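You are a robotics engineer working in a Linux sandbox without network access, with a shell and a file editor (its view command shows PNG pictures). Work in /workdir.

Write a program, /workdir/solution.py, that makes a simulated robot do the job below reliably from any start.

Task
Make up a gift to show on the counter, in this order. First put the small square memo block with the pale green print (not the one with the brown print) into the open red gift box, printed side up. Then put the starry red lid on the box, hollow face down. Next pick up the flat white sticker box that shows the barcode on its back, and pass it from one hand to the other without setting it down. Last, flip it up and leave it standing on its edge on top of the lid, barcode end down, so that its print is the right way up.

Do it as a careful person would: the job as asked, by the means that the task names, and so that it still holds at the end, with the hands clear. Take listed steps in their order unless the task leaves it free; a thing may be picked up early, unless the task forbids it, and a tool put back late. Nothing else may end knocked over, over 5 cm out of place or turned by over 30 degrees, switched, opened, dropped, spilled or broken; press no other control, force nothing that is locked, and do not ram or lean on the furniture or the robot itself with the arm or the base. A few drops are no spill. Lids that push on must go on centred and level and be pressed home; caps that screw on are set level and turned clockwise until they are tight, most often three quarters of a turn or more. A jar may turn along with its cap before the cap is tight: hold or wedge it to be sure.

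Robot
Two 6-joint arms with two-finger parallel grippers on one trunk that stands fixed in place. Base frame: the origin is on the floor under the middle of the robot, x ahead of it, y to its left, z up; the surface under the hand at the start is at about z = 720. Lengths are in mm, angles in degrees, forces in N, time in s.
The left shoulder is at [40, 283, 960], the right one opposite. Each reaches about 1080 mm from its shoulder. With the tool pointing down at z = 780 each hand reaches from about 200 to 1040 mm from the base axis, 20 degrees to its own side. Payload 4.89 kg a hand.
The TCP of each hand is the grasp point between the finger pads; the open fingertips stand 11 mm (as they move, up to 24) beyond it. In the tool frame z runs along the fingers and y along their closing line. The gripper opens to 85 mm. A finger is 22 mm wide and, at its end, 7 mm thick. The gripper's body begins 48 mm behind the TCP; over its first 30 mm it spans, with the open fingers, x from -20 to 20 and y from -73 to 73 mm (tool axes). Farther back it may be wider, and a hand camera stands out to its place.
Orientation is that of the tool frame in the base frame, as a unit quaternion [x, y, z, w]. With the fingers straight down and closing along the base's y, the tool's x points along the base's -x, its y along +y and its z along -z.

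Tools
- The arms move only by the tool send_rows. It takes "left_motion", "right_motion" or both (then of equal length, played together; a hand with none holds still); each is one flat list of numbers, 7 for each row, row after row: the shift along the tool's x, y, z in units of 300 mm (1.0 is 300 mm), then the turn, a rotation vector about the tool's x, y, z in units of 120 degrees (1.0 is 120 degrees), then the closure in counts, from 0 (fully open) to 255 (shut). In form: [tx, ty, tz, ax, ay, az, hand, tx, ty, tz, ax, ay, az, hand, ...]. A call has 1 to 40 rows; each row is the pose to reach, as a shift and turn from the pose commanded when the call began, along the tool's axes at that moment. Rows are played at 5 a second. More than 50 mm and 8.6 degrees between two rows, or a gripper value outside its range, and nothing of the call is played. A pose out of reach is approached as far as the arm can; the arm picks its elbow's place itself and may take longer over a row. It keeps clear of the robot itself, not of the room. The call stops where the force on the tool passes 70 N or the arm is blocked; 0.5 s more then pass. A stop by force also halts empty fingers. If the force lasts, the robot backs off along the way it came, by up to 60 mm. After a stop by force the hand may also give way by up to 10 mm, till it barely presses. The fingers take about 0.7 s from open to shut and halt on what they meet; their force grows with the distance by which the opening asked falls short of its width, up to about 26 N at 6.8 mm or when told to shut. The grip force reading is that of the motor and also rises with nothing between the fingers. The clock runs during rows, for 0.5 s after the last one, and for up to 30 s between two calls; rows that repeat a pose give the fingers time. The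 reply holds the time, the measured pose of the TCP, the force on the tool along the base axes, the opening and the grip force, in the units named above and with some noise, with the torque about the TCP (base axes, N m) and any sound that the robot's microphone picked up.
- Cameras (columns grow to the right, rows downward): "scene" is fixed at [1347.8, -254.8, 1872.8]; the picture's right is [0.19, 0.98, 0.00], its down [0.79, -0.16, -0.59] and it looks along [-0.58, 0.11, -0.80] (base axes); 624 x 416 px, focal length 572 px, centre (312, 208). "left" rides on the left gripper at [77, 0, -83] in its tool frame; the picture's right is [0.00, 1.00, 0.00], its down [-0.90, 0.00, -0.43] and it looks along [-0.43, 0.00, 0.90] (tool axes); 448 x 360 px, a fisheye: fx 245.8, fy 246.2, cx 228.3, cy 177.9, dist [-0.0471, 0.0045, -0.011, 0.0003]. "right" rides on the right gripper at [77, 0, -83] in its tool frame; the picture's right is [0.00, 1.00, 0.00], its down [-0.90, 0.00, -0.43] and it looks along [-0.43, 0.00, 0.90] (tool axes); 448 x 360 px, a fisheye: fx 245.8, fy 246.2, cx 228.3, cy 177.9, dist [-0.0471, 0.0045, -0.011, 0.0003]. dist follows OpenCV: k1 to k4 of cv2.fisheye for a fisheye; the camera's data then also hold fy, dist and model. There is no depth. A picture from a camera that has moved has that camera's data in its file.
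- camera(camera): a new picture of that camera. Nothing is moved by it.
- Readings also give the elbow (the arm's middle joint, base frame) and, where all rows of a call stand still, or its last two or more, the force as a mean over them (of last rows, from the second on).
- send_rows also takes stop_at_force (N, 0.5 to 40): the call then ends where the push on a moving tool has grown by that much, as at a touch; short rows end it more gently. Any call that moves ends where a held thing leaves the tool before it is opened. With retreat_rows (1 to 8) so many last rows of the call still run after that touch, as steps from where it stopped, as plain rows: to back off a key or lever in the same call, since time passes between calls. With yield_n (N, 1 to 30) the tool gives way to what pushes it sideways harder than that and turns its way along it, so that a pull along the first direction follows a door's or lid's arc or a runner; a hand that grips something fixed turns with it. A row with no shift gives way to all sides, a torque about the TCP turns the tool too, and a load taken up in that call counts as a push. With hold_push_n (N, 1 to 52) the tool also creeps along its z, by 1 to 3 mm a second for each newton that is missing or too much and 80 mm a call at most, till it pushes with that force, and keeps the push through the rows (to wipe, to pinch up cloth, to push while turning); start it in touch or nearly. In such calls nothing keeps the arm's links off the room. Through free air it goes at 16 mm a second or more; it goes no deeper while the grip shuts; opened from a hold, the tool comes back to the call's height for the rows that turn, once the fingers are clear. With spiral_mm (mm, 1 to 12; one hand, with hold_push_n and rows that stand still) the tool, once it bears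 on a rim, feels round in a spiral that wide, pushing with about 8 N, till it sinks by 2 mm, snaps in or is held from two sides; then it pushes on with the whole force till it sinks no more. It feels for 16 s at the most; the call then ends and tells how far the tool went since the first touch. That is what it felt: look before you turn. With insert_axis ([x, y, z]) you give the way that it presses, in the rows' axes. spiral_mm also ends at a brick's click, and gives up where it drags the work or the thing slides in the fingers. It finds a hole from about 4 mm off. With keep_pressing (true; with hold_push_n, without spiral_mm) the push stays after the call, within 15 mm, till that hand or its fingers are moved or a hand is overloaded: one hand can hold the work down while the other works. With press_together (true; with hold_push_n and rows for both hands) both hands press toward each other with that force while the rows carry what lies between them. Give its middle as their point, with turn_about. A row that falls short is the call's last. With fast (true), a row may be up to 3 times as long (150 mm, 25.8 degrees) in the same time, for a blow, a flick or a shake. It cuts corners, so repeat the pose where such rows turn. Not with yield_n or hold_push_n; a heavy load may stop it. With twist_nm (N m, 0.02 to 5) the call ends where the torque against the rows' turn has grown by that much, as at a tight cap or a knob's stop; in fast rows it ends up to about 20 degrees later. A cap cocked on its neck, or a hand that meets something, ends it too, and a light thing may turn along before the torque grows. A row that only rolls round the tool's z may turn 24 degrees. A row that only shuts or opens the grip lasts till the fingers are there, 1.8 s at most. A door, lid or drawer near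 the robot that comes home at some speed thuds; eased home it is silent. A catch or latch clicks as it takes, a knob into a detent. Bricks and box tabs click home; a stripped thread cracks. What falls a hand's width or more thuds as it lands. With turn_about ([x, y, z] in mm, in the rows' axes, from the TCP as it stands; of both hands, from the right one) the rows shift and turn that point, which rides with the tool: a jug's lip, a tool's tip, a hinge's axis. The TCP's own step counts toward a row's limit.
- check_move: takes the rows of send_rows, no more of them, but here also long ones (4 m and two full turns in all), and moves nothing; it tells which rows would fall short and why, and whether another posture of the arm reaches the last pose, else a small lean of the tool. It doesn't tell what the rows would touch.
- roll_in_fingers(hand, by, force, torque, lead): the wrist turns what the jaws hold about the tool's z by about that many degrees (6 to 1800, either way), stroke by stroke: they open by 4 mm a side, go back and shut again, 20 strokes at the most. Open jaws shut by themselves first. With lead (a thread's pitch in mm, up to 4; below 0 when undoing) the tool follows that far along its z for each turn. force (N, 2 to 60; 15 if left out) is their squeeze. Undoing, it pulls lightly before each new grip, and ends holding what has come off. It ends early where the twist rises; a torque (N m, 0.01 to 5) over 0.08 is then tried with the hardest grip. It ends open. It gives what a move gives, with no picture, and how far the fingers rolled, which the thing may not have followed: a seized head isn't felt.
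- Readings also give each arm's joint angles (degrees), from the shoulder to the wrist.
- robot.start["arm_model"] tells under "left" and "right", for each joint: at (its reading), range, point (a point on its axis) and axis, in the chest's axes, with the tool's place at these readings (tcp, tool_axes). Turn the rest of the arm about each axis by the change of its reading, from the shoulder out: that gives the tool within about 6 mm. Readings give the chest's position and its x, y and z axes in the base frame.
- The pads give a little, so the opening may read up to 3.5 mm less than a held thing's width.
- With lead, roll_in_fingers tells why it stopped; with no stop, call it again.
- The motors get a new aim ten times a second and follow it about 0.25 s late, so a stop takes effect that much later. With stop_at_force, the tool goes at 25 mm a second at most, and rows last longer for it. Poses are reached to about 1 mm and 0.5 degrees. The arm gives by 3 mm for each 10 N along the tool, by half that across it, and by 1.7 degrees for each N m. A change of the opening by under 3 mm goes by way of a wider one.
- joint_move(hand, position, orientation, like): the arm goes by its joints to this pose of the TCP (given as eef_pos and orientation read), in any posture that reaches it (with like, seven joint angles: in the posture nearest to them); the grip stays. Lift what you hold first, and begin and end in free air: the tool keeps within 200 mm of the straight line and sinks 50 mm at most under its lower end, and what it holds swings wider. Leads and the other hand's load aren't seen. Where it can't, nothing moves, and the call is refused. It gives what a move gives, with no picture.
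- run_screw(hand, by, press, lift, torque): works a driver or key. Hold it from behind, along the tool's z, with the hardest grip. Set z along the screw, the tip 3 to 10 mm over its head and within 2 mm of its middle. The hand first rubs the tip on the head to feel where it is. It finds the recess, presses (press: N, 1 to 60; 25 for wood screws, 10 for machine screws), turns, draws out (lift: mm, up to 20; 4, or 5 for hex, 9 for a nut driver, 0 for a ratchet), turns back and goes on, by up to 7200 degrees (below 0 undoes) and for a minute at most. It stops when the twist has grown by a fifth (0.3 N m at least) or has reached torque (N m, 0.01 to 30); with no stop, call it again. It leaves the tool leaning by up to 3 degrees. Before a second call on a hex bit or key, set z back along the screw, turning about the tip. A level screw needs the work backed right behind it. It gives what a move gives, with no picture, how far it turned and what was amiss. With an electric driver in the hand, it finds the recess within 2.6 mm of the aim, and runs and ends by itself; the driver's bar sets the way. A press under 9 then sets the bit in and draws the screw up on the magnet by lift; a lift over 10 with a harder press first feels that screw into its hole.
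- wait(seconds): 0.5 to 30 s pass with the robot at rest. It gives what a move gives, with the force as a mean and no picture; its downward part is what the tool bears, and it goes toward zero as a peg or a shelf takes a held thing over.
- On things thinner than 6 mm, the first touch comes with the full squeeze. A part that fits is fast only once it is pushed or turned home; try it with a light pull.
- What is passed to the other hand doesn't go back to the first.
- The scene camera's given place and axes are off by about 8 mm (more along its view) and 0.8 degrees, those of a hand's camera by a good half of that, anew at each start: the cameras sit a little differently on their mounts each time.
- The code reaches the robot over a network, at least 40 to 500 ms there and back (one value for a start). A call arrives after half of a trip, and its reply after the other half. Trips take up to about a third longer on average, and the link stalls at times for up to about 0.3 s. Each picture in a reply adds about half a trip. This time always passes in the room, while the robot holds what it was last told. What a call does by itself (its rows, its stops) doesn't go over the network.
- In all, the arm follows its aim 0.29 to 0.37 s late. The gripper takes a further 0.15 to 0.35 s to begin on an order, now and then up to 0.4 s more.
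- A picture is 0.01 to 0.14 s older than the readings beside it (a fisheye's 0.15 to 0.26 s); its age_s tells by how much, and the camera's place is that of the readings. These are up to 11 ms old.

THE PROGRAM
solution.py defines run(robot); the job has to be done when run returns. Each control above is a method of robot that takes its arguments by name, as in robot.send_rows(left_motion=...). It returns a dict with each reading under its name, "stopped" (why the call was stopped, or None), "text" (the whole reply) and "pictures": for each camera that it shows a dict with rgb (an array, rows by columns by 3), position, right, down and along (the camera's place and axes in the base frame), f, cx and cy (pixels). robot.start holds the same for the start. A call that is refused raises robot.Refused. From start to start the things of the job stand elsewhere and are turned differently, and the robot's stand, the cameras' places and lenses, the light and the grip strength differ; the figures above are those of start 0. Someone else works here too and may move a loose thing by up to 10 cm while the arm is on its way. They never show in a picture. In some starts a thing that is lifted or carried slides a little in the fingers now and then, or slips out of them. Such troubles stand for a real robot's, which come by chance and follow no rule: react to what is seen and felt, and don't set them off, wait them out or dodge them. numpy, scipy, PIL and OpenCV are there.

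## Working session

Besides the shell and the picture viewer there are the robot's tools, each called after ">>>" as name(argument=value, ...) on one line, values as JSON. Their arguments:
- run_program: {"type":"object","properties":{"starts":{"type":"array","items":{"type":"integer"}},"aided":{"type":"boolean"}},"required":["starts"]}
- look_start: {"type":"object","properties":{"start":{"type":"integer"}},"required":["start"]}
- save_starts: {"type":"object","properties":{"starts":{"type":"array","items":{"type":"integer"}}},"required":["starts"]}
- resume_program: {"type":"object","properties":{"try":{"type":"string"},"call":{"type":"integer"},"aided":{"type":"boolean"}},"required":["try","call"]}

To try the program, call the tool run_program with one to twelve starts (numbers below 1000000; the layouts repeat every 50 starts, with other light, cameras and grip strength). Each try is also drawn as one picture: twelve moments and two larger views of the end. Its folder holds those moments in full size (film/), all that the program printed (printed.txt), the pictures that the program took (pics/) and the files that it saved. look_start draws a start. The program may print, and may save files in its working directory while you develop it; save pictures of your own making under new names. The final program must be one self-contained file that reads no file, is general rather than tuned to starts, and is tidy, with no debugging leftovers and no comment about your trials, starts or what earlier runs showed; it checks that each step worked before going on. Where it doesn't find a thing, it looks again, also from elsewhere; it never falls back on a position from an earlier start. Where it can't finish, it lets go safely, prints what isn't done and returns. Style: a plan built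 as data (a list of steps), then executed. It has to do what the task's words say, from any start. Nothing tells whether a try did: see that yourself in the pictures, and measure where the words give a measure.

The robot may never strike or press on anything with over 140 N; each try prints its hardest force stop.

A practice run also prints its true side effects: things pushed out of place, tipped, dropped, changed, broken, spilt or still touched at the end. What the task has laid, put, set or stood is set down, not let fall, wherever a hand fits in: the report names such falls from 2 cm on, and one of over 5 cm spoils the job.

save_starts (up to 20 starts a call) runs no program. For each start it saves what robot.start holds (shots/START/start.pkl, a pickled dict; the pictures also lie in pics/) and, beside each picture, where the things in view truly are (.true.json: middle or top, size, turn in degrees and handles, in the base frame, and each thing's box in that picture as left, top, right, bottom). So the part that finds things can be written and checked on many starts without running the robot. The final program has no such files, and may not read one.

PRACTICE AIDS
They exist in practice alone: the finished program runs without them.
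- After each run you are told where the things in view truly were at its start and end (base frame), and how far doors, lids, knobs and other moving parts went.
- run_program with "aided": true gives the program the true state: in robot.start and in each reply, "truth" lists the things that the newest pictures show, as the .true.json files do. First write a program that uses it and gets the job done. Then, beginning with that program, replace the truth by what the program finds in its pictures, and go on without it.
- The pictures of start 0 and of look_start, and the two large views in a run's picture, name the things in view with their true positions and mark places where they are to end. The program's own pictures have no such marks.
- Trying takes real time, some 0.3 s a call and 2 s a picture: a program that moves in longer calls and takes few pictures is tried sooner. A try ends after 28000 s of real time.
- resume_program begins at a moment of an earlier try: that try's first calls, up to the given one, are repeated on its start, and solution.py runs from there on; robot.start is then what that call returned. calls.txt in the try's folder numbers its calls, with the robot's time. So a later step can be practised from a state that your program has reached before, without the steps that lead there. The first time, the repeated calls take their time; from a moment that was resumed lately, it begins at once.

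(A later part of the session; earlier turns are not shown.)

View /workdir/runs/013_start6/film.png

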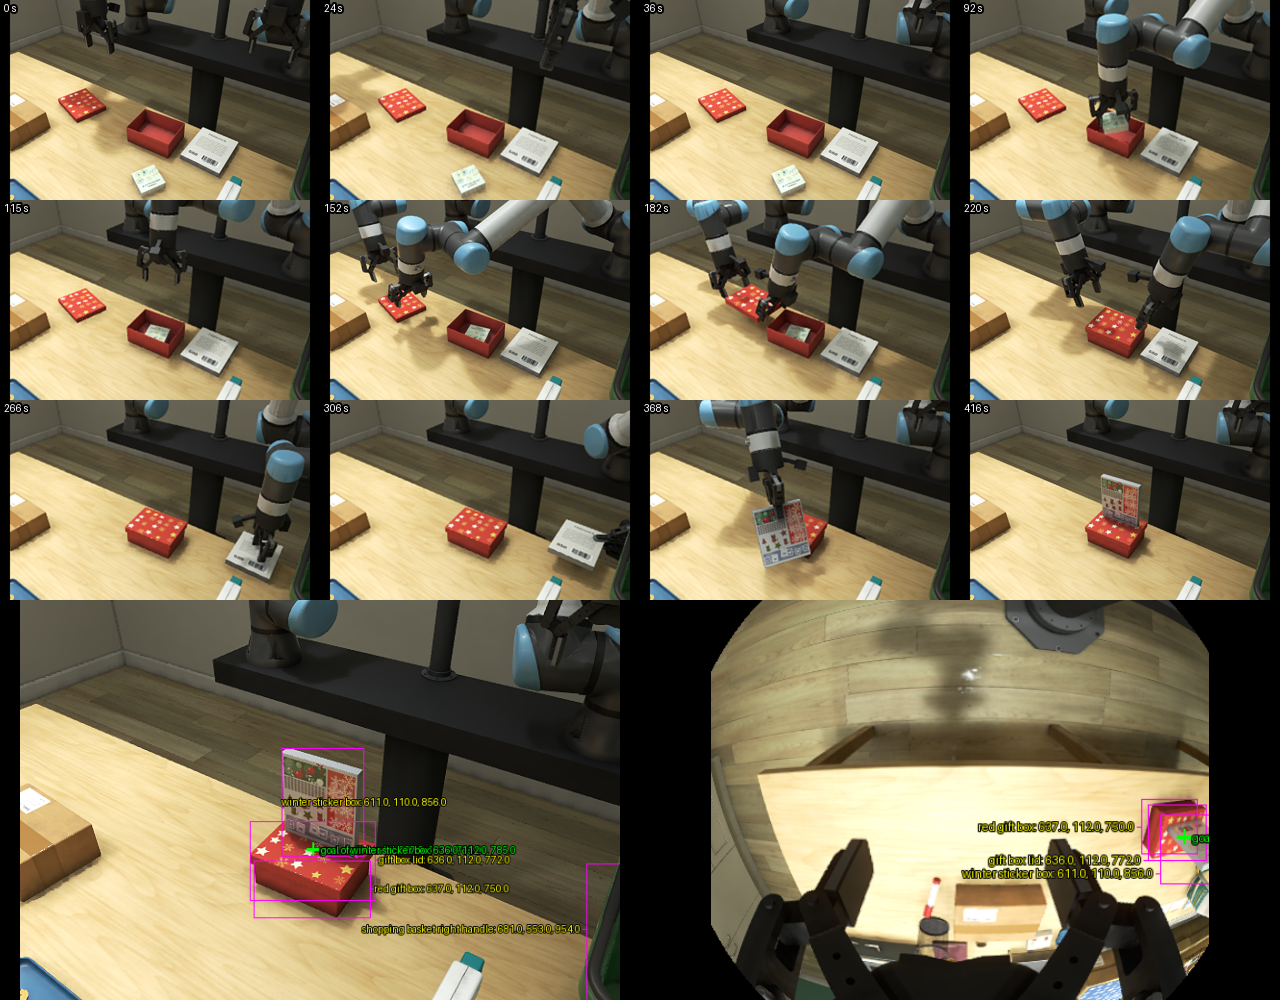

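```bash
cd /workdir; cat > dev/rows.py <<'E'
import sys,re,numpy as np
np.set_printoptions(suppress=True,linewidth=200,precision=1)
for l in open(sys.argv[1]+'/rows.txt'):
    n=int(l.split()[0][1:])
    if int(sys.argv[2])<=n<=int(sys.argv[3]):
        v=[np.array(eval(x)) for x in re.findall(r'\[[-\d., e]*\]',l)]
        w=re.findall(r' w([\d.-]+)',l);d=v[0]-v[4]
        print(l.split()[0],l.split()[1],re.findall(r"motion': (\d+)",l)[:1],'L',v[0],v[1],'R',v[4],v[5],'sep',np.linalg.norm(d).round(1),'dz',d[2].round(1),w,l.split(']')[-1].strip()[:70])
E
python dev/rows.py runs/013_start0 70 87; python dev/rows.py runs/013_start2 70 89;  python dev/rows.py runs/013_start6 72 88
```

```text
#71 168.5 ['5'] L [ 676.7 -295.   751. ] [ 0.9  2.3 -0.4] R [ 590.4 -461.6  738.1] [-2.5 -1.1  0.4] sep 188.1 dz 12.9 ['0.0', '85.1'] 
#72 171.0 ['8'] L [ 678.  -295.   751.3] [ 7.2 15.   0. ] R [ 591.6 -460.8  738.6] [ -6.9 -14.1  -1. ] sep 187.4 dz 12.7 ['0.0', '85.6'] 
#73 174.1 ['10'] L [ 677.5 -295.   789.5] [ 6.8 14.3  1.4] R [ 591.6 -461.1  776.2] [ -7.2 -14.1  -1.7] sep 187.5 dz 13.3 ['0.0', '85.6'] 
#74 176.9 ['10'] L [ 678.4 -295.   822.5] [ 7.  14.2  0.8] R [ 592.5 -461.2  809.7] [ -8.  -13.7  -0.8] sep 187.5 dz 12.8 ['0.0', '85.6'] 
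#75 178.1 ['2'] L [ 678.6 -294.7  825.9] [ 7.3 14.7 -0.2] R [ 592.  -460.6  813.8] [ -7.2 -14.5  -1.2] sep 187.5 dz 12.1 ['0.0', '85.6'] 
#76 180.9 ['10'] L [ 684.1 -255.9  825.5] [ 6.5 14.4  0.4] R [ 606.1 -426.   813.8] [ -7.1 -14.6  -1.1] sep 187.5 dz 11.7 ['0.0', '85.6'] 
#77 183.7 ['10'] L [ 689.6 -217.1  826. ] [ 6.4 15.3 -0.6] R [ 621.4 -391.1  814.4] [ -6.3 -15.7  -0.6] sep 187.2 dz 11.6 ['0.0', '85.6'] 
#78 186.6 ['10'] L [ 695.7 -178.7  825.7] [ 6.5 16.   0.4] R [ 636.6 -356.   814.6] [ -7.3 -15.5  -0.1] sep 187.2 dz 11.1 ['0.0', '85.6'] 
#79 189.6 ['10'] L [ 700.4 -141.9  824.9] [ 5.4 16.1  0.2] R [ 650.7 -321.9  815. ] [ -4.5 -15.8   0. ] sep 187.0 dz 9.9 ['0.0', '85.6'] 
#80 192.4 ['10'] L [ 706.5 -106.8  825.2] [ 5.9 14.2  1.3] R [ 665.3 -289.2  815.1] [ -6.4 -14.4  -0.9] sep 187.3 dz 10.1 ['0.0', '85.2'] 
#81 194.8 ['8'] L [709.8 -83.1 824.7] [ 5.  16.3  0.5] R [ 674.7 -266.8  814.9] [ -4.3 -14.7  -0.1] sep 187.3 dz 9.8 ['0.0', '85.2'] 
#82 197.7 ['10'] L [715.8 -46.  823.9] [ 4.4 16.5 -0.9] R [ 689.6 -231.3  815.7] [ -4.4 -16.2  -0.7] sep 187.3 dz 8.2 ['0.0', '85.6'] 
#83 200.7 ['10'] L [720.4 -10.  823.9] [ 4.3 16.8  0.6] R [ 704.5 -196.7  815.1] [ -4.  -16.5  -0.9] sep 187.6 dz 8.8 ['0.0', '85.6'] 
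#84 203.6 ['10'] L [725.7  26.1 823.1] [ 4.  15.4 -0.3] R [ 719.5 -160.9  816. ] [ -3.4 -15.4  -0.7] sep 187.2 dz 7.1 ['0.0', '85.6'] 
#85 206.3 ['10'] L [730.8  59.9 823. ] [ 3.2 16.  -1.7] R [ 734.1 -127.4  815.5] [ -4.3 -16.2  -1.5] sep 187.5 dz 7.5 ['0.0', '85.6'] 
#86 209.1 ['10'] L [736.9  94.4 823.7] [ 3.3 17.7 -0.8] R [748.6 -92.3 817.1] [ -3.2 -16.9  -0.5] sep 187.2 dz 6.6 ['0.0', '85.6'] 
#87 211.4 ['1'] L [735.4  92.2 823.2] [1.4 8.9 0.9] R [748.3 -89.2 816.8] [-1.2 -7.9 -0.7] sep 182.0 dz 6.4 ['23.1', '85.2'] 
#71 183.9 ['5'] L [767.6 -16.9 750.6] [-0.7  0.3 -0.4] R [ 725.  -199.8  736.8] [-0.9 -1.6  0.2] sep 188.3 dz 13.8 ['0.0', '85.1'] 
#72 186.4 ['8'] L [768.7 -16.9 751.1] [ 3.8 15.2  0.5] R [ 726.  -198.9  737. ] [ -4.9 -16.   -0.5] sep 187.5 dz 14.1 ['0.0', '85.5'] 
#73 189.6 ['10'] L [768.6 -16.8 789. ] [ 3.8 15.9  1.8] R [ 725.6 -198.9  775.4] [ -3.9 -17.2  -0.9] sep 187.6 dz 13.6 ['0.0', '85.5'] 
#74 192.5 ['10'] L [768.3 -17.5 825.9] [ 4.2 15.5 -0.1] R [ 725.4 -199.5  812.9] [ -4.5 -15.1  -0.8] sep 187.4 dz 13.0 ['0.0', '85.0'] 
#75 195.5 ['10'] L [769.2 -16.8 863.7] [ 4.3 14.5  0.8] R [ 726.1 -198.5  849.4] [ -4.2 -15.7  -1. ] sep 187.3 dz 14.3 ['0.0', '85.0'] 
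#76 197.9 ['7'] L [768.4 -17.5 885.8] [ 4.6 15.8  0.8] R [ 725.6 -198.9  873. ] [ -4.6 -15.7  -1. ] sep 186.8 dz 12.8 ['0.0', '85.0'] 
#77 200.8 ['10'] L [788.6  16.3 885.6] [ 5.4 15.6  0.6] R [ 739.3 -163.8  872.7] [ -4.7 -14.2  -0.8] sep 187.2 dz 12.9 ['0.0', '85.4'] 
#78 203.8 ['10'] L [807.6  49.  885.4] [ 4.7 14.7  0.3] R [ 752.4 -129.4  874. ] [ -5.5 -16.2  -0.4] sep 187.1 dz 11.4 ['0.0', '85.4'] 
#79 206.7 ['10'] L [827.2  81.3 884.6] [ 5.4 15.6  0.4] R [765.1 -95.2 872.7] [ -5.9 -15.   -1.2] sep 187.5 dz 11.9 ['0.0', '85.4'] 
#80 209.9 ['10'] L [845.7 111.8 885.3] [ 5.3 14.1  0.5] R [777.7 -62.3 874.7] [ -5.5 -15.3  -1.2] sep 187.2 dz 10.6 ['0.0', '85.4'] 
#81 211.4 ['3'] L [848.7 119.5 884.1] [ 5.2 14.6  0.2] R [779.7 -54.8 873.7] [ -3.8 -15.4   0.1] sep 187.7 dz 10.4 ['0.0', '85.1'] 
#82 214.4 ['10'] L [868.6 152.7 884. ] [ 6.1 15.6  0.7] R [794.1 -18.7 873.6] [ -6.6 -15.4  -0.4] sep 187.2 dz 10.4 ['0.0', '85.4'] 
#83 217.3 ['10'] L [888.8 185.2 883.3] [ 6.4 15.2  0.2] R [807.6  16.7 873.4] [ -4.8 -14.2  -0.6] sep 187.3 dz 9.9 ['0.0', '85.4'] 
#84 220.3 ['10'] L [907.9 217.7 883.5] [ 6.2 13.9 -0.1] R [820.3  52.2 874.3] [ -6.1 -14.7  -0.1] sep 187.5 dz 9.2 ['0.0', '85.4'] 
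#85 223.3 ['10'] L [925.7 246.8 883.8] [ 5.6 14.3  0.3] R [833.6  83.8 874.5] [ -6.  -14.6  -0.3] sep 187.5 dz 9.3 ['0.0', '85.4'] 
#86 224.9 ['3'] L [928.6 252.3 883.7] [ 6.9 14.9  0.5] R [835.5  90.  874.1] [ -7.3 -14.9   0.3] sep 187.4 dz 9.6 ['0.0', '85.4'] 
#87 227.9 ['10'] L [928.9 252.9 847.5] [ 6.2 14.3  0.3] R [835.5  90.4 838.5] [ -7.5 -14.6   0.3] sep 187.6 dz 9.0 ['0.0', '85.4'] 
#88 230.6 ['9'] L [929.  252.6 818.5] [ 7.3 15.  -0.7] R [835.4  90.5 810.4] [ -6.2 -15.2  -0.3] sep 187.4 dz 8.1 ['0.0', '85.4'] 
#89 233.3 ['1'] L [926.7 246.6 817.5] [-0.3  0.3  0.2] R [835.7  96.1 810.5] [-0.2  0.  -0.3] sep 176.0 dz 7.0 ['19.8', '85.0'] 
#72 159.3 ['5'] L [ 675.4 -130.5  737.3] [-0.2 -0.2  0. ] R [ 627.1 -311.3  737.7] [-0.3 -0.5  0.4] sep 187.1 dz -0.4 ['85.1', '85.0'] 
#73 161.7 ['8'] L [ 676.2 -131.5  737.2] [ 3.9 15.6  1. ] R [ 628.3 -309.6  738.1] [ -3.1 -15.2  -0.1] sep 184.4 dz -0.9 ['85.1', '85.7'] 
#74 164.6 ['10'] L [ 676.1 -131.6  773.5] [ 4.5 15.  -0.9] R [ 628.3 -309.6  775.2] [ -3.1 -15.3   0.4] sep 184.3 dz -1.7 ['85.1', '85.1'] 
#75 167.4 ['10'] L [ 676.3 -131.5  808.6] [ 3.5 16.3 -0.8] R [ 628.6 -309.6  809.3] [ -3.2 -14.7   0. ] sep 184.4 dz -0.7 ['85.1', '85.1'] 
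#76 168.5 ['2'] L [ 675.8 -131.4  812.6] [ 2.4 14.8 -0.3] R [ 628.1 -309.3  813.1] [ -3.1 -14.6  -0.5] sep 184.2 dz -0.5 ['85.1', '85.1'] 
#77 171.2 ['10'] L [670.6 -92.9 812.9] [ 4.2 14.5 -0.3] R [ 630.1 -272.9  813.6] [ -2.1 -14.8  -0.8] sep 184.5 dz -0.7 ['85.1', '85.1'] 
#78 174.0 ['10'] L [664.9 -55.3 811.5] [ 3.5 15.5  0.2] R [ 631.8 -236.6  813.9] [ -4.7 -15.4   0.1] sep 184.3 dz -2.4 ['85.1', '85.1'] 
#79 176.7 ['10'] L [660.2 -18.2 812. ] [ 2.  15.  -1.3] R [ 634.1 -200.9  814.1] [ -1.9 -15.1   0.2] sep 184.6 dz -2.1 ['85.1', '85.1'] 
#80 179.5 ['10'] L [654.9  17.  810.7] [ 1.6 15.1  0.1] R [ 635.2 -166.4  813.4] [ -3.  -15.5  -0.3] sep 184.5 dz -2.7 ['85.1', '85.1'] 
#81 181.6 ['7'] L [652.5  38.  811.2] [ 2.7 15.2 -0.6] R [ 635.6 -145.4  814.6] [ -2.4 -15.1   0.3] sep 184.2 dz -3.4 ['85.1', '85.1'] 
#82 184.3 ['10'] L [646.7  75.7 810.6] [ 1.6 15.8 -0.8] R [ 638.6 -108.6  813.7] [ -1.9 -16.1   0.1] sep 184.5 dz -3.1 ['85.1', '85.1'] 
#83 187.1 ['10'] L [641.4 113.6 811.3] [ 2.5 15.6 -0.3] R [639.7 -70.9 814.6] [ -2.4 -15.1   1.5] sep 184.5 dz -3.3 ['85.1', '85.1'] 
#84 189.8 ['10'] L [636.  151.6 810.6] [ 1.9 15.9  0.3] R [642.6 -32.7 813.7] [ -2.4 -16.    0.3] sep 184.4 dz -3.1 ['85.7', '85.5'] 
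#85 192.6 ['10'] L [630.7 187.  811.1] [ 1.5 15.2 -0.8] R [643.7   3.  814.1] [ -2.6 -15.   -0.1] sep 184.5 dz -3.0 ['85.1', '85.1'] 
#86 194.5 ['6'] L [627.6 204.2 810.2] [ 2.6 14.9  0.4] R [644.7  20.4 814.9] [ -3.  -14.7  -0.2] sep 184.7 dz -4.7 ['85.5', '85.1'] 
#87 195.8 ['3'] L [628.2 204.4 805.8] [ 1.4 16.9 -0.6] R [645.   20.8 809.4] [ -3.1 -16.    0.8] sep 184.4 dz -3.6 ['85.5', '85.1'] 
#88 196.9 [] L [628.2 204.4 805.7] [ 2.  16.1 -1.3] R [644.9  20.8 809.3] [ -1.8 -16.    0.6] sep 184.4 dz -3.6 ['85.5', '85.1'] 
```

```bash
cd /workdir; ls runs/013_start0/pics | grep png | sed -n '20,40p' | tr '\n' ' '; ls runs/013_start0/film
```

```text
051_left.png 052_scene.png 062_left.png 066_left.png 071_right.png 078_left.png 080_right.png 081_scene.png 085_left.png 086_right.png 117_left.png 122_right.png 126_scene.png 130_left.png 131_right.png 135_left.png 136_right.png 139_left.png 140_right.png 143_left.png 144_right.png 00_0s.png
01_40s.png
02_113s.png
03_160s.png
04_230s.png
05_334s.png
06_436s.png
07_592s.png
08_673s.png
09_749s.png
10_831s.png
11_907s.png
```

```bash
cd /workdir; ls; wc -l src/*.py dev/*.py; cat dev/build.sh
```

```text
dev
pics
runs
shots
solution.py
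src
start0
   247 src/p1_geometry.py
   280 src/p2_vision.py
   127 src/p3_scene.py
    93 src/p4_arms.py
    98 src/p5_work.py
   227 src/p6_moves.py
   303 src/p7_worker.py
   492 src/p8_steps.py
    49 dev/base.py
     8 dev/cat.py
    66 dev/dbg.py
    17 dev/e1.py
    52 dev/e2.py
    42 dev/e3.py
    65 dev/e4.py
    24 dev/e5.py
     9 dev/e6.py
    25 dev/e7.py
    31 dev/kin.py
     8 dev/mk.py
    71 dev/mock.py
     8 dev/o1.py
    15 dev/o2.py
    16 dev/o3.py
     9 dev/o4.py
    25 dev/o5.py
    10 dev/o6.py
    38 dev/off.py
   269 dev/p2_old.py
     8 dev/rows.py
     9 dev/sheet.py
     6 dev/sv.py
     7 dev/t1.py
    10 dev/tab.py
    31 dev/vt.py
    17 dev/vt2.py
    14 dev/vt3.py
    19 dev/vt4.py
    69 dev/vt5.py
    11 dev/vt6.py
  2925 total
#!/bin/bash
# usage: build.sh [extra files]
cd /workdir; cat src/p*.py "$@" > solution.py; python -c "import ast;ast.parse(open('solution.py').read())"; wc -l solution.py
```

```bash
cd /workdir; cat src/p1_geometry.py src/p2_vision.py
```

```text
"""Makes up a gift on the counter with two arms.

The memo block goes into the gift box, the lid onto the box, and the sticker box is
passed from hand to hand and stood on the lid. The lid and the sticker box are wider
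than a jaw: the lid is carried between both hands, and the sticker box is slid over the
counter's edge to be pinched there. Lengths are in mm, angles in degrees, forces in N.
"""
from dataclasses import dataclass, replace
from itertools import product
from typing import Callable

import cv2
import numpy as np
from scipy import ndimage
from scipy.spatial.transform import Rotation

COUNTER = 720.0
MEMO, BOX, LID, STICKER = "memo block", "gift box", "lid", "sticker box"
# A thing's frame lies in its middle, z through its upper face. The sticker box's z goes
# through its back and its x toward the barcode end.
SIZE = {
    MEMO: np.array([70.0, 70.0, 22.0]),
    BOX: np.array([150.0, 110.0, 60.0]),
    LID: np.array([158.0, 118.0, 20.0]),
    STICKER: np.array([148.0, 125.0, 18.0]),
}
WALL = 2.0


class Trouble(Exception):
    """Something did not go as planned; the step may be tried again."""


class Slip(Trouble):
    """The robot felt something leave a hand."""


# ------------------------------------------------------------------------------ poses

X, Y, Z = np.eye(3)
DOWN = np.diag([-1.0, 1.0, -1.0])


def unit(v):
    return v / np.maximum(np.linalg.norm(v, axis=-1, keepdims=True), 1e-9)


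def dot(a, b):
    return np.sum(a * b, axis=-1)


def turn(axis, degrees):
    return Rotation.from_rotvec(np.multiply.outer(np.radians(degrees), axis)).as_matrix()


def pose(position=(0, 0, 0), axes=np.eye(3)):
    position, axes = np.asarray(position, float), np.asarray(axes, float)
    T = np.zeros(np.broadcast_shapes(position.shape[:-1], axes.shape[:-2]) + (4, 4))
    T[..., :3, :3], T[..., :3, 3], T[..., 3, 3] = axes, position, 1.0
    return T


def tool_pose(position, x, z):
    return pose(position, np.stack([x, np.cross(z, x), z], axis=-1))


def lying(name, x, y, yaw, on=COUNTER):
    return pose([x, y, on + SIZE[name][2] / 2], turn(Z, yaw))


def place(T):
    return T[..., :3, 3]


def heading(T):
    return np.degrees(np.arctan2(T[..., 1, 0], T[..., 0, 0]))


def inverse(T):
    return np.linalg.inv(T)


def shifted(T, by):
    return pose(place(T) + by, T[..., :3, :3])


def backed(T, distance):
    return shifted(T, -distance * T[..., :3, 2])


def nudged(T, step):
    """T shifted (mm) and turned (degrees) along its own axes."""
    return T @ pose(step[:3], Rotation.from_rotvec(step[3:], degrees=True).as_matrix())


def carried(T, points):
    return points @ np.swapaxes(T[..., :3, :3], -1, -2) + T[..., None, :3, 3]


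def apart(A, B):
    """Distance and angle between two poses."""
    angle = Rotation.from_matrix(A[:3, :3].T @ B[:3, :3]).magnitude()
    return np.linalg.norm(place(A) - place(B)), np.degrees(angle)


def between(A, B, shares):
    vector = Rotation.from_matrix(A[:3, :3].T @ B[:3, :3]).as_rotvec()
    axes = A[:3, :3] @ Rotation.from_rotvec(np.multiply.outer(shares, vector)).as_matrix()
    return pose(place(A) + np.multiply.outer(shares, place(B) - place(A)), axes)


def wrapped(degrees, period=360.0):
    return (degrees + period / 2) % period - period / 2


# ------------------------------------------------------------------------------- arms

HANDS = ("left", "right")
OTHER = {"left": "right", "right": "left"}
MIRROR = {"left": np.array([1.0, 1.0, 1.0]), "right": np.array([1.0, -1.0, 1.0])}
SHOULDER = np.array([60.0, 420.0, 960.0])
UPPER_ARM, FOREARM, WRIST_SIDE, WRIST_LINK, HAND_LENGTH = 425.0, 392.0, 134.0, 100.0, 242.1
JOINT_LOW = np.array([-160.0, -80.0, 18.0, -55.0, 20.0, -166.0])
JOINT_HIGH = np.array([160.0, 102.0, 154.0, 258.0, 160.0, 166.0])
JAW = 85.0
CAMERA = np.array([77.0, 0.0, -83.0])


def arm_plane(swing):
    """The level directions along the left arm's plane and out of it."""
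    c, s = np.cos(swing), np.sin(swing)
    return np.stack([c, -s, 0 * c], axis=-1), np.stack([s, c, 0 * c], axis=-1)


def joints(hand, T):
    """Joint angles for tool poses; out of reach the elbow comes out below zero."""
    m = MIRROR[hand]
    x, z = T[..., :3, 0] * m, T[..., :3, 2] * m
    wrist = place(T) * m - HAND_LENGTH * z - SHOULDER
    radius = np.maximum(np.hypot(wrist[..., 0], wrist[..., 1]), WRIST_SIDE)
    swing = -np.arctan2(wrist[..., 1], wrist[..., 0]) - np.arcsin(WRIST_SIDE / radius)
    ahead, out = arm_plane(swing)
    link = unit(np.cross(z, out))
    end = wrist - WRIST_LINK * link
    u, h = dot(end, ahead), end[..., 2]
    cosine = (u * u + h * h - UPPER_ARM**2 - FOREARM**2) / (2 * UPPER_ARM * FOREARM)
    elbow = np.arccos(np.clip(cosine, -1, 1))
    lift = np.arctan2(u, h) - np.arctan2(FOREARM * np.sin(elbow), UPPER_ARM + FOREARM * np.cos(elbow))
    pitch = lift + elbow + np.pi / 2 - np.arctan2(dot(link, ahead), link[..., 2])
    pitch = (pitch + 1.3) % (2 * np.pi) - 1.3
    tilt = np.arccos(np.clip(-dot(z, out), -1, 1))
    roll = np.arctan2(dot(x, np.cross(z, link)), -dot(x, link))
    elbow = elbow - np.maximum(cosine - 1, 0)
    return np.degrees(np.stack([swing, lift, elbow, pitch, tilt, roll], axis=-1))


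def joint_room(q):
    return np.minimum(q - JOINT_LOW, JOINT_HIGH - q).min(axis=-1)


def arm_frames(hand, q):
    """The tool's pose and balls (x, y, z, radius) that cover the arm."""
    swing, lift, bend, pitch, tilt, roll = np.moveaxis(np.radians(q), -1, 0)
    ahead, out = arm_plane(swing)

    def from_vertical(angle):
        return np.sin(angle)[..., None] * ahead + np.cos(angle)[..., None] * Z

    elbow = SHOULDER + UPPER_ARM * from_vertical(lift)
    end = elbow + FOREARM * from_vertical(lift + bend)
    link = from_vertical(lift + bend + np.pi / 2 - pitch)
    inner = end - WRIST_SIDE * out
    wrist = inner + WRIST_LINK * link
    z = -np.cos(tilt)[..., None] * out + np.sin(tilt)[..., None] * np.cross(out, link)
    x = -np.cos(roll)[..., None] * link + np.sin(roll)[..., None] * np.cross(z, link)
    limbs = [
        (SHOULDER - 138 * out, elbow - 138 * out, 6, 60),
        (elbow - 170 * out, elbow, 3, 66),
        (elbow, end, 8, 46),
        (end + 15 * out, inner, 4, 46),
        (inner - 20 * link, wrist, 4, 46),
        (wrist - 20 * z, wrist + 70 * z, 3, 46),
    ]
    m = MIRROR[hand]
    centres = np.stack([a + (b - a) * s for a, b, n, _ in limbs for s in np.linspace(0, 1, n)], axis=-2) * m
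    radii = np.concatenate([np.full(n, float(r)) for _, _, n, r in limbs])
    return tool_pose((wrist + HAND_LENGTH * z) * m, x * m, z * m), with_radii(centres, radii)


def with_radii(centres, radii):
    return np.concatenate([centres, np.broadcast_to(radii, centres.shape[:-1])[..., None]], axis=-1)


def moved_balls(T, balls):
    return with_radii(carried(T, balls[..., :3]), balls[..., 3])


def fingertip(opening):
    """How far the fingertips stand beyond the TCP."""
    return np.sqrt(57.15**2 - (opening / 2 - 5.9) ** 2) - 32.85


def gripper_balls(opening):
    h, t = np.asarray(opening) / 2, fingertip(opening)
    finger = [
        (7, h + 3.7, t - 4, 4), (7, h + 3.7, t - 13, 4), (6, h + 7, t - 24, 7), (6, h + 8, t - 37, 8),
        (3, h + 20, t - 52, 12), (13, h - 3, t - 47, 7), (3, h / 2 + 38, -72, 14), (5, 20, -72, 18),
    ]
    balls = [(sx * x, sy * y, z, r) for x, y, z, r in finger for sx in (-1, 1) for sy in (-1, 1)]
    balls += [(0, 0, -105, 40), (0, 0, -140, 42), (-45, 0, -115, 20), (50, 0, -110, 12), (74, 0, -92, 20)]
    return np.moveaxis(np.array([[value + 0 * h for value in ball] for ball in balls]), (0, 1), (-2, -1))


def thing_balls(name):
    """Balls that fill a flat thing."""
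    a, b, r = SIZE[name] / 2
    xs, ys = (np.linspace(0.7 * r - s, s - 0.7 * r, int(s // 12) + 1) for s in (a, b))
    return np.array([(x, y, 0, r) for x in xs for y in ys])


GRIPPER, LONG_LINKS = slice(0, 37), slice(37, 54)


def body_balls(hand, q, opening):
    T, arm = arm_frames(hand, q)
    return np.concatenate([moved_balls(T, gripper_balls(opening)), arm], axis=-2)


def room_between(a, b):
    """The least gap between two sets of balls, in units of the gap that they should keep."""
    p, q = a[..., :3], b[..., :3]
    squares = dot(p, p)[..., :, None] + dot(q, q)[..., None, :] - 2 * p @ np.swapaxes(q, -1, -2)
    radii = a[..., :, None, 3] + b[..., None, :, 3]
    return ((np.sqrt(np.abs(squares)) - radii) / (4 + radii / 4)).min(axis=(-1, -2))


def distance_to_block(points, T, size):
    beyond = np.abs((points - place(T)) @ T[:3, :3]) - np.asarray(size) / 2
    return np.linalg.norm(np.maximum(beyond, 0), axis=-1) + np.minimum(beyond.max(axis=-1), 0)


def distance_to_thing(points, name, T):
    outside = distance_to_block(points, T, SIZE[name])
    if name != BOX:
        return outside
    hollow = distance_to_block(points, shifted(T, Z * (WALL + 100)), SIZE[BOX] + [-2 * WALL, -2 * WALL, 200])
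    return np.maximum(outside, -hollow)


# --------------------------------------------------------------------------- pictures

FISHEYE_RIM = 0.97
FLAT = np.array([30.0, 30.0, 0.0, 0.0, 0.0, 20.0])
MOUNT_SPREAD = np.array([4.0, 4.0, 4.0, 0.5, 0.5, 0.5])


class View:
    """One picture. `mounts` holds each camera's correction, `cover` the balls in its way."""

    def __init__(self, camera, picture, mounts, cover):
        self.camera, self.lens, self.mounts = camera, picture, mounts
        axes = np.stack([picture[k] for k in ("right", "down", "along")], axis=1)
        self.given = pose(picture["position"], Rotation.from_matrix(axes).as_matrix())
        self.rgb = np.asarray(picture["rgb"], np.float32)
        r, g, b = np.moveaxis(self.rgb, -1, 0)
        self.redness = np.minimum(r - 2 * g + b, 2 * (r - g)) / (r + 15)
        self.paleness = b / (np.maximum(r, g) + 8)
        self.clear = self.uncovered(cover)

    def frame(self, mount=None):
        return nudged(self.given, self.mounts[self.camera] if mount is None else mount)

    def project(self, points, mount=None):
        """Pixels of points; those outside the lens's field land far off the picture."""
        T, lens = self.frame(mount), self.lens
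        p = (points - place(T)) @ T[:3, :3]
        off = np.maximum(np.hypot(p[..., 0], p[..., 1]), 1e-9)
        angle = np.minimum(np.arctan2(off, p[..., 2]), 1.4)
        if lens.get("model") == "fisheye":
            radius = angle * np.polyval([*lens["dist"][::-1], 1.0], np.minimum(angle, 1.1) ** 2)
        else:
            radius = np.tan(angle)
        scale = [lens["f"], lens.get("fy", lens["f"])]
        return p[..., :2] * (radius / off)[..., None] * scale + [lens["cx"], lens["cy"]]

    def uncovered(self, cover):
        lens, T = self.lens, self.frame()
        mask = np.ones(self.rgb.shape[:2], np.uint8)
        if lens.get("model") == "fisheye":
            rows, columns = np.indices(mask.shape)
            mask[np.hypot(columns - lens["cx"], rows - lens["cy"]) > FISHEYE_RIM * lens["f"] * 0.95] = 0
        rays = cover[:, :3] - place(T)
        ranges = np.linalg.norm(rays, axis=1)
        for pixel, ray, far, radius in zip(self.project(cover[:, :3]), rays, ranges, cover[:, 3]):
            if far > radius + 15 and ray @ T[:3, 2] > 0.3 * far:
                size = lens["f"] * np.arcsin(min((radius + 3) / far, 0.9)) + 2
                cv2.circle(mask, (int(pixel[0]), int(pixel[1])), int(size), 0, -1)
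        mask[:2] = mask[-2:] = mask[:, :2] = mask[:, -2:] = 0
        return cv2.morphologyEx(mask, cv2.MORPH_OPEN, np.ones((11, 11), np.uint8)).astype(np.float32)

    @staticmethod
    def read(image, pixels):
        """The image's values at a two-dimensional array of pixels."""
        return cv2.remap(image, pixels.astype(np.float32), None, cv2.INTER_LINEAR)


# ------------------------------------------------------------------ fitting the things


@dataclass
class Edges:
    """Points on a thing's edges (in its own frame) and where a picture shows them."""

    view: View
    points: np.ndarray
    normals: np.ndarray
    pixels: np.ndarray
    directions: np.ndarray
    sought: int

    def errors(self, T, mount=None):
        return dot(self.view.project(carried(T, self.points), mount) - self.pixels, self.normals)


def outline(name, eye, whole):
    """Points and directions along the thing's silhouette, or else its broad face's border."""
    half = SIZE[name] / 2
    points, directions = [np.zeros((0, 3))], [np.zeros((0, 3))]
    for along, first, second in ((0, 1, 2), (1, 0, 2), (2, 0, 1)):
        for s1, s2 in product((-1, 1), repeat=2):
            seen1, seen2 = s1 * eye[first] > half[first], s2 * eye[second] > half[second]
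            if (seen1 != seen2) if whole else (seen2 and along != 2):
                p = np.zeros((int(half[along] // 3), 3))
                p[:, along] = np.linspace(5 - half[along], half[along] - 5, len(p))
                p[:, first], p[:, second] = s1 * half[first], s2 * half[second]
                points.append(p)
                directions.append(np.tile(np.eye(3)[along], (len(p), 1)))
    return np.concatenate(points), np.concatenate(directions)


def find_edges(view, name, T, reach):
    """Seeks the thing's edges within `reach` pixels of where the pose T puts them."""
    red = name in (BOX, LID)
    white = not red and T[2, 2] > 0.7
    points, directions = outline(name, carried(inverse(T), place(view.frame())[None])[0], not white)
    if not len(points):
        return Edges(view, points, np.zeros((0, 2)), np.zeros((0, 2)), directions, 0)
    pixels = view.project(carried(T, points))
    normals = unit(view.project(carried(T, points + directions)) - pixels)[:, ::-1] * [1, -1]
    inward = points * [0.9, 0.9, 1.0 if white else 0.9]
    normals *= np.sign(dot(normals, pixels - view.project(carried(T, inward))))[:, None]
    offsets = np.arange(-reach - 3, reach + 3.1, 0.5)
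    lines = pixels[:, None] + offsets[:, None] * normals[:, None]
    visible = view.read(view.clear, lines).min(axis=1) > 0.99
    colours = view.read(view.rgb, lines)
    steps = (colours[:, :-2] - colours[:, 2:])[:, 3:-3]
    fall, fitting = np.linalg.norm(steps, axis=-1), True
    if red:
        tone = view.read(view.redness, lines)
        inner, outer = tone[:, :-8], tone[:, 8:]
        fitting = (inner > 0.03) & (outer < np.minimum(inner - 0.06, 0.16))
        visible &= outer.min(axis=1) < 0.16
    elif white:
        fitting = (view.read(view.paleness, lines)[:, :-8] > 0.68) & (colours[:, :-8, 2] > 72)
        fall = steps[..., 2]
    offsets = offsets[4:-4]
    merit = np.where(fitting & (np.abs(offsets) <= reach), fall, 0) / (1 + (offsets / (1.5 * reach)) ** 2)
    best = np.clip(merit.argmax(axis=1), 2, len(offsets) - 3)
    rows = np.arange(len(best))
    window = best[:, None] + np.arange(-2, 3)
    weights = np.maximum(fall[rows[:, None], window] - 0.4 * fall[rows, best][:, None], 0) + 1e-9
    shift = (weights * offsets[window]).sum(axis=1) / weights.sum(axis=1)
    good = visible & (merit[rows, best] > 6.5)
    found = pixels + shift[:, None] * normals
    return Edges(view, points[good], normals[good], found[good], directions[good], int(visible.sum()))


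def robust_fit(errors, spread, scale):
    """The parameters, each about `spread` from zero, that make errors(parameters) small."""
    x, free = np.zeros(len(spread)), np.flatnonzero(spread)
    e = errors(x)
    slopes = np.stack([(errors(0.01 * np.eye(len(x))[i]) - e) / 0.01 for i in free], axis=1)
    for _ in range(6):
        weights = 1 / (1 + (e / scale) ** 2)
        prior = 1 / spread[free] ** 2
        normal = slopes.T @ (slopes * weights[:, None]) + np.diag(prior)
        x[free] -= np.linalg.solve(normal, slopes.T @ (weights * e) + prior * x[free])
        e = errors(x)
    return x


@dataclass
class Fit:
    """A pose and how the pictures bear it out.

    Of the outline's points that are in sight (`sought`), the share `support` lies on an
    edge; `firmness` counts these along whichever of its two main directions has fewer.
    """

    pose: np.ndarray
    support: float
    firmness: int
    sought: int

    @property
    def sure(self):
        return self.support > 0.68 and self.firmness >= 8

    @property
    def refuted(self):
        return self.support < 0.5 and self.sought > 25


def judge(views, name, T):
    slacks = [np.hypot(1.1, view.lens["f"] / np.linalg.norm(place(T) - place(view.frame()))) for view in views]
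    edges = [find_edges(view, name, T, round(slack) + 2) for view, slack in zip(views, slacks)]
    held = np.concatenate([e.directions[np.abs(e.errors(T)) < slack] for e, slack in zip(edges, slacks)])
    sought = sum(e.sought for e in edges)
    return Fit(T, len(held) / max(sought, 1), int(held.sum(axis=0)[:2].min()), sought)


def fit_thing(views, name, T, spread=FLAT, reaches=(9, 5, 3, 2)):
    for reach in reaches:
        edges = [find_edges(view, name, T, reach) for view in views]

        def errors(step):
            return np.concatenate([e.errors(nudged(T, step)) for e in edges])

        T = nudged(T, robust_fit(errors, spread, reach / 4))
    return judge(views, name, T)


def calibrate(views, things, cameras, reaches):
    """Adjusts the cameras' mounts and the things' poses till all pictures agree."""
    mounts, names = views[0].mounts, list(things)
    spread = np.concatenate([np.tile(MOUNT_SPREAD, len(cameras)), np.tile(FLAT, len(names)), [1.0, 1.0]])
    for reach in reaches:
        edges = [(name, find_edges(view, name, things[name], reach)) for name in names for view in views]

        def unpack(x):
            blocks = x[:-2].reshape(-1, 6)
            return ({c: mounts[c] + b for c, b in zip(cameras, blocks)},
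                    {n: nudged(things[n], b) for n, b in zip(names, blocks[len(cameras):])})

        def errors(x):
            new_mounts, poses = unpack(x)
            bleed = {name: x[-1 if name in (BOX, LID) else -2] for name in names}
            drift = [new_mounts[c] / MOUNT_SPREAD for c in cameras]
            return np.concatenate(
                [e.errors(poses[n], new_mounts.get(e.view.camera)) + bleed[n] for n, e in edges] + drift)

        new_mounts, poses = unpack(robust_fit(errors, spread, reach / 4))
        mounts.update(new_mounts)
        things.update(poses)


# ------------------------------------------------------------------ finding the things

CELL = 4.0
AREA = (440.0, 1200.0, -700.0, 560.0)


def plan_grid(area, z, cell=CELL):
    x, y = np.meshgrid(np.arange(area[0], area[1], cell), np.arange(area[2], area[3], cell), indexing="ij")
    return np.stack([x, y, np.full_like(x, z)], axis=-1)


def plan_view(views, grid, image_of):
    """The mean of the pictures as they fall on a level grid, and where any of them does."""
    total, weight = 0.0, 1e-6
    for view in views:
        pixels = view.project(grid)
        nearness = (400 / np.linalg.norm(grid - place(view.frame()), axis=-1)) ** 2
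        share = view.read(view.clear, pixels) * nearness
        total, weight = total + share * view.read(image_of(view), pixels), weight + share
    return (total / weight).astype(np.float32), (weight > 0.02).astype(np.float32)


def oblong(size, yaw, grow):
    reach = int((np.hypot(*size[:2]) / 2 + 16) / CELL)
    cells = np.moveaxis(np.mgrid[-reach:reach + 1, -reach:reach + 1], 0, -1) * CELL
    beyond = (np.abs(cells @ turn(Z, yaw)[:2, :2]) - size[:2] / 2 - grow).max(axis=-1)
    return np.clip(0.5 - beyond / CELL, 0, 1).astype(np.float32)


def rough_places(views, name, area, on=COUNTER, count=5):
    """Poses where an oblong of the thing's size and colour stands out in the plan view."""
    size = SIZE[name]
    grid = plan_grid(area, on + size[2])
    if name in (BOX, LID):
        plan, seen = plan_view(views, grid, lambda v: np.clip((v.redness - 0.02) * 7, 0, 1))
    else:
        plan, seen = plan_view(views, grid, lambda v: np.clip((v.paleness - 0.6) * 3, 0, 1)
                               * np.clip(v.rgb[..., 2] / 100 - 0.3, 0, 1))

    def mean(kernel):
        shown, total = (cv2.filter2D(m, -1, kernel, borderType=cv2.BORDER_CONSTANT) for m in (seen, plan * seen))
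        return total / np.maximum(shown, 0.6 * kernel.sum())

    yaws = np.arange(0, 90 if name == MEMO else 180, 5)
    scores = np.stack([mean(oblong(size, yaw, -1) - oblong(size, yaw, -17))
                       - mean(oblong(size, yaw, 12) - oblong(size, yaw, 2))
                       + 0.3 * mean(oblong(size, yaw, -17)) for yaw in yaws])
    best, poses = scores.max(axis=0), []
    for _ in range(count):
        i, j = np.unravel_index(best.argmax(), best.shape)
        if best[i, j] < 0.2:
            break
        poses.append(lying(name, *grid[i, j, :2], yaws[scores[:, i, j].argmax()], on))
        best[np.linalg.norm(grid - grid[i, j], axis=-1) < 0.7 * size[1]] = 0
    return poses


def faces_of(views, name, T, margin=5):
    """The thing's broad face, a pixel to the mm, from the sharpest pictures that show it."""
    a, b, c = SIZE[name] / 2
    faces = []
    for view in views:
        eye = carried(inverse(T), place(view.frame())[None])[0]
        grid = plan_grid((margin - a, a - margin, margin - b, b - margin), np.copysign(c, eye[2]), 1.0)
        pixels = view.project(carried(T, grid))
        shown = view.read(view.clear, pixels) > 0.99
        if shown.mean() > 0.7:
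            face = view.read(view.rgb, pixels)
            face[~shown] = np.median(face[shown], axis=0)
            faces.append((shown.mean() ** 4 * view.lens["f"] ** 2 * abs(eye[2]) / np.linalg.norm(eye) ** 3, face))
    return [face for _, face in sorted(faces, key=lambda pair: -pair[0])[:3]]
```

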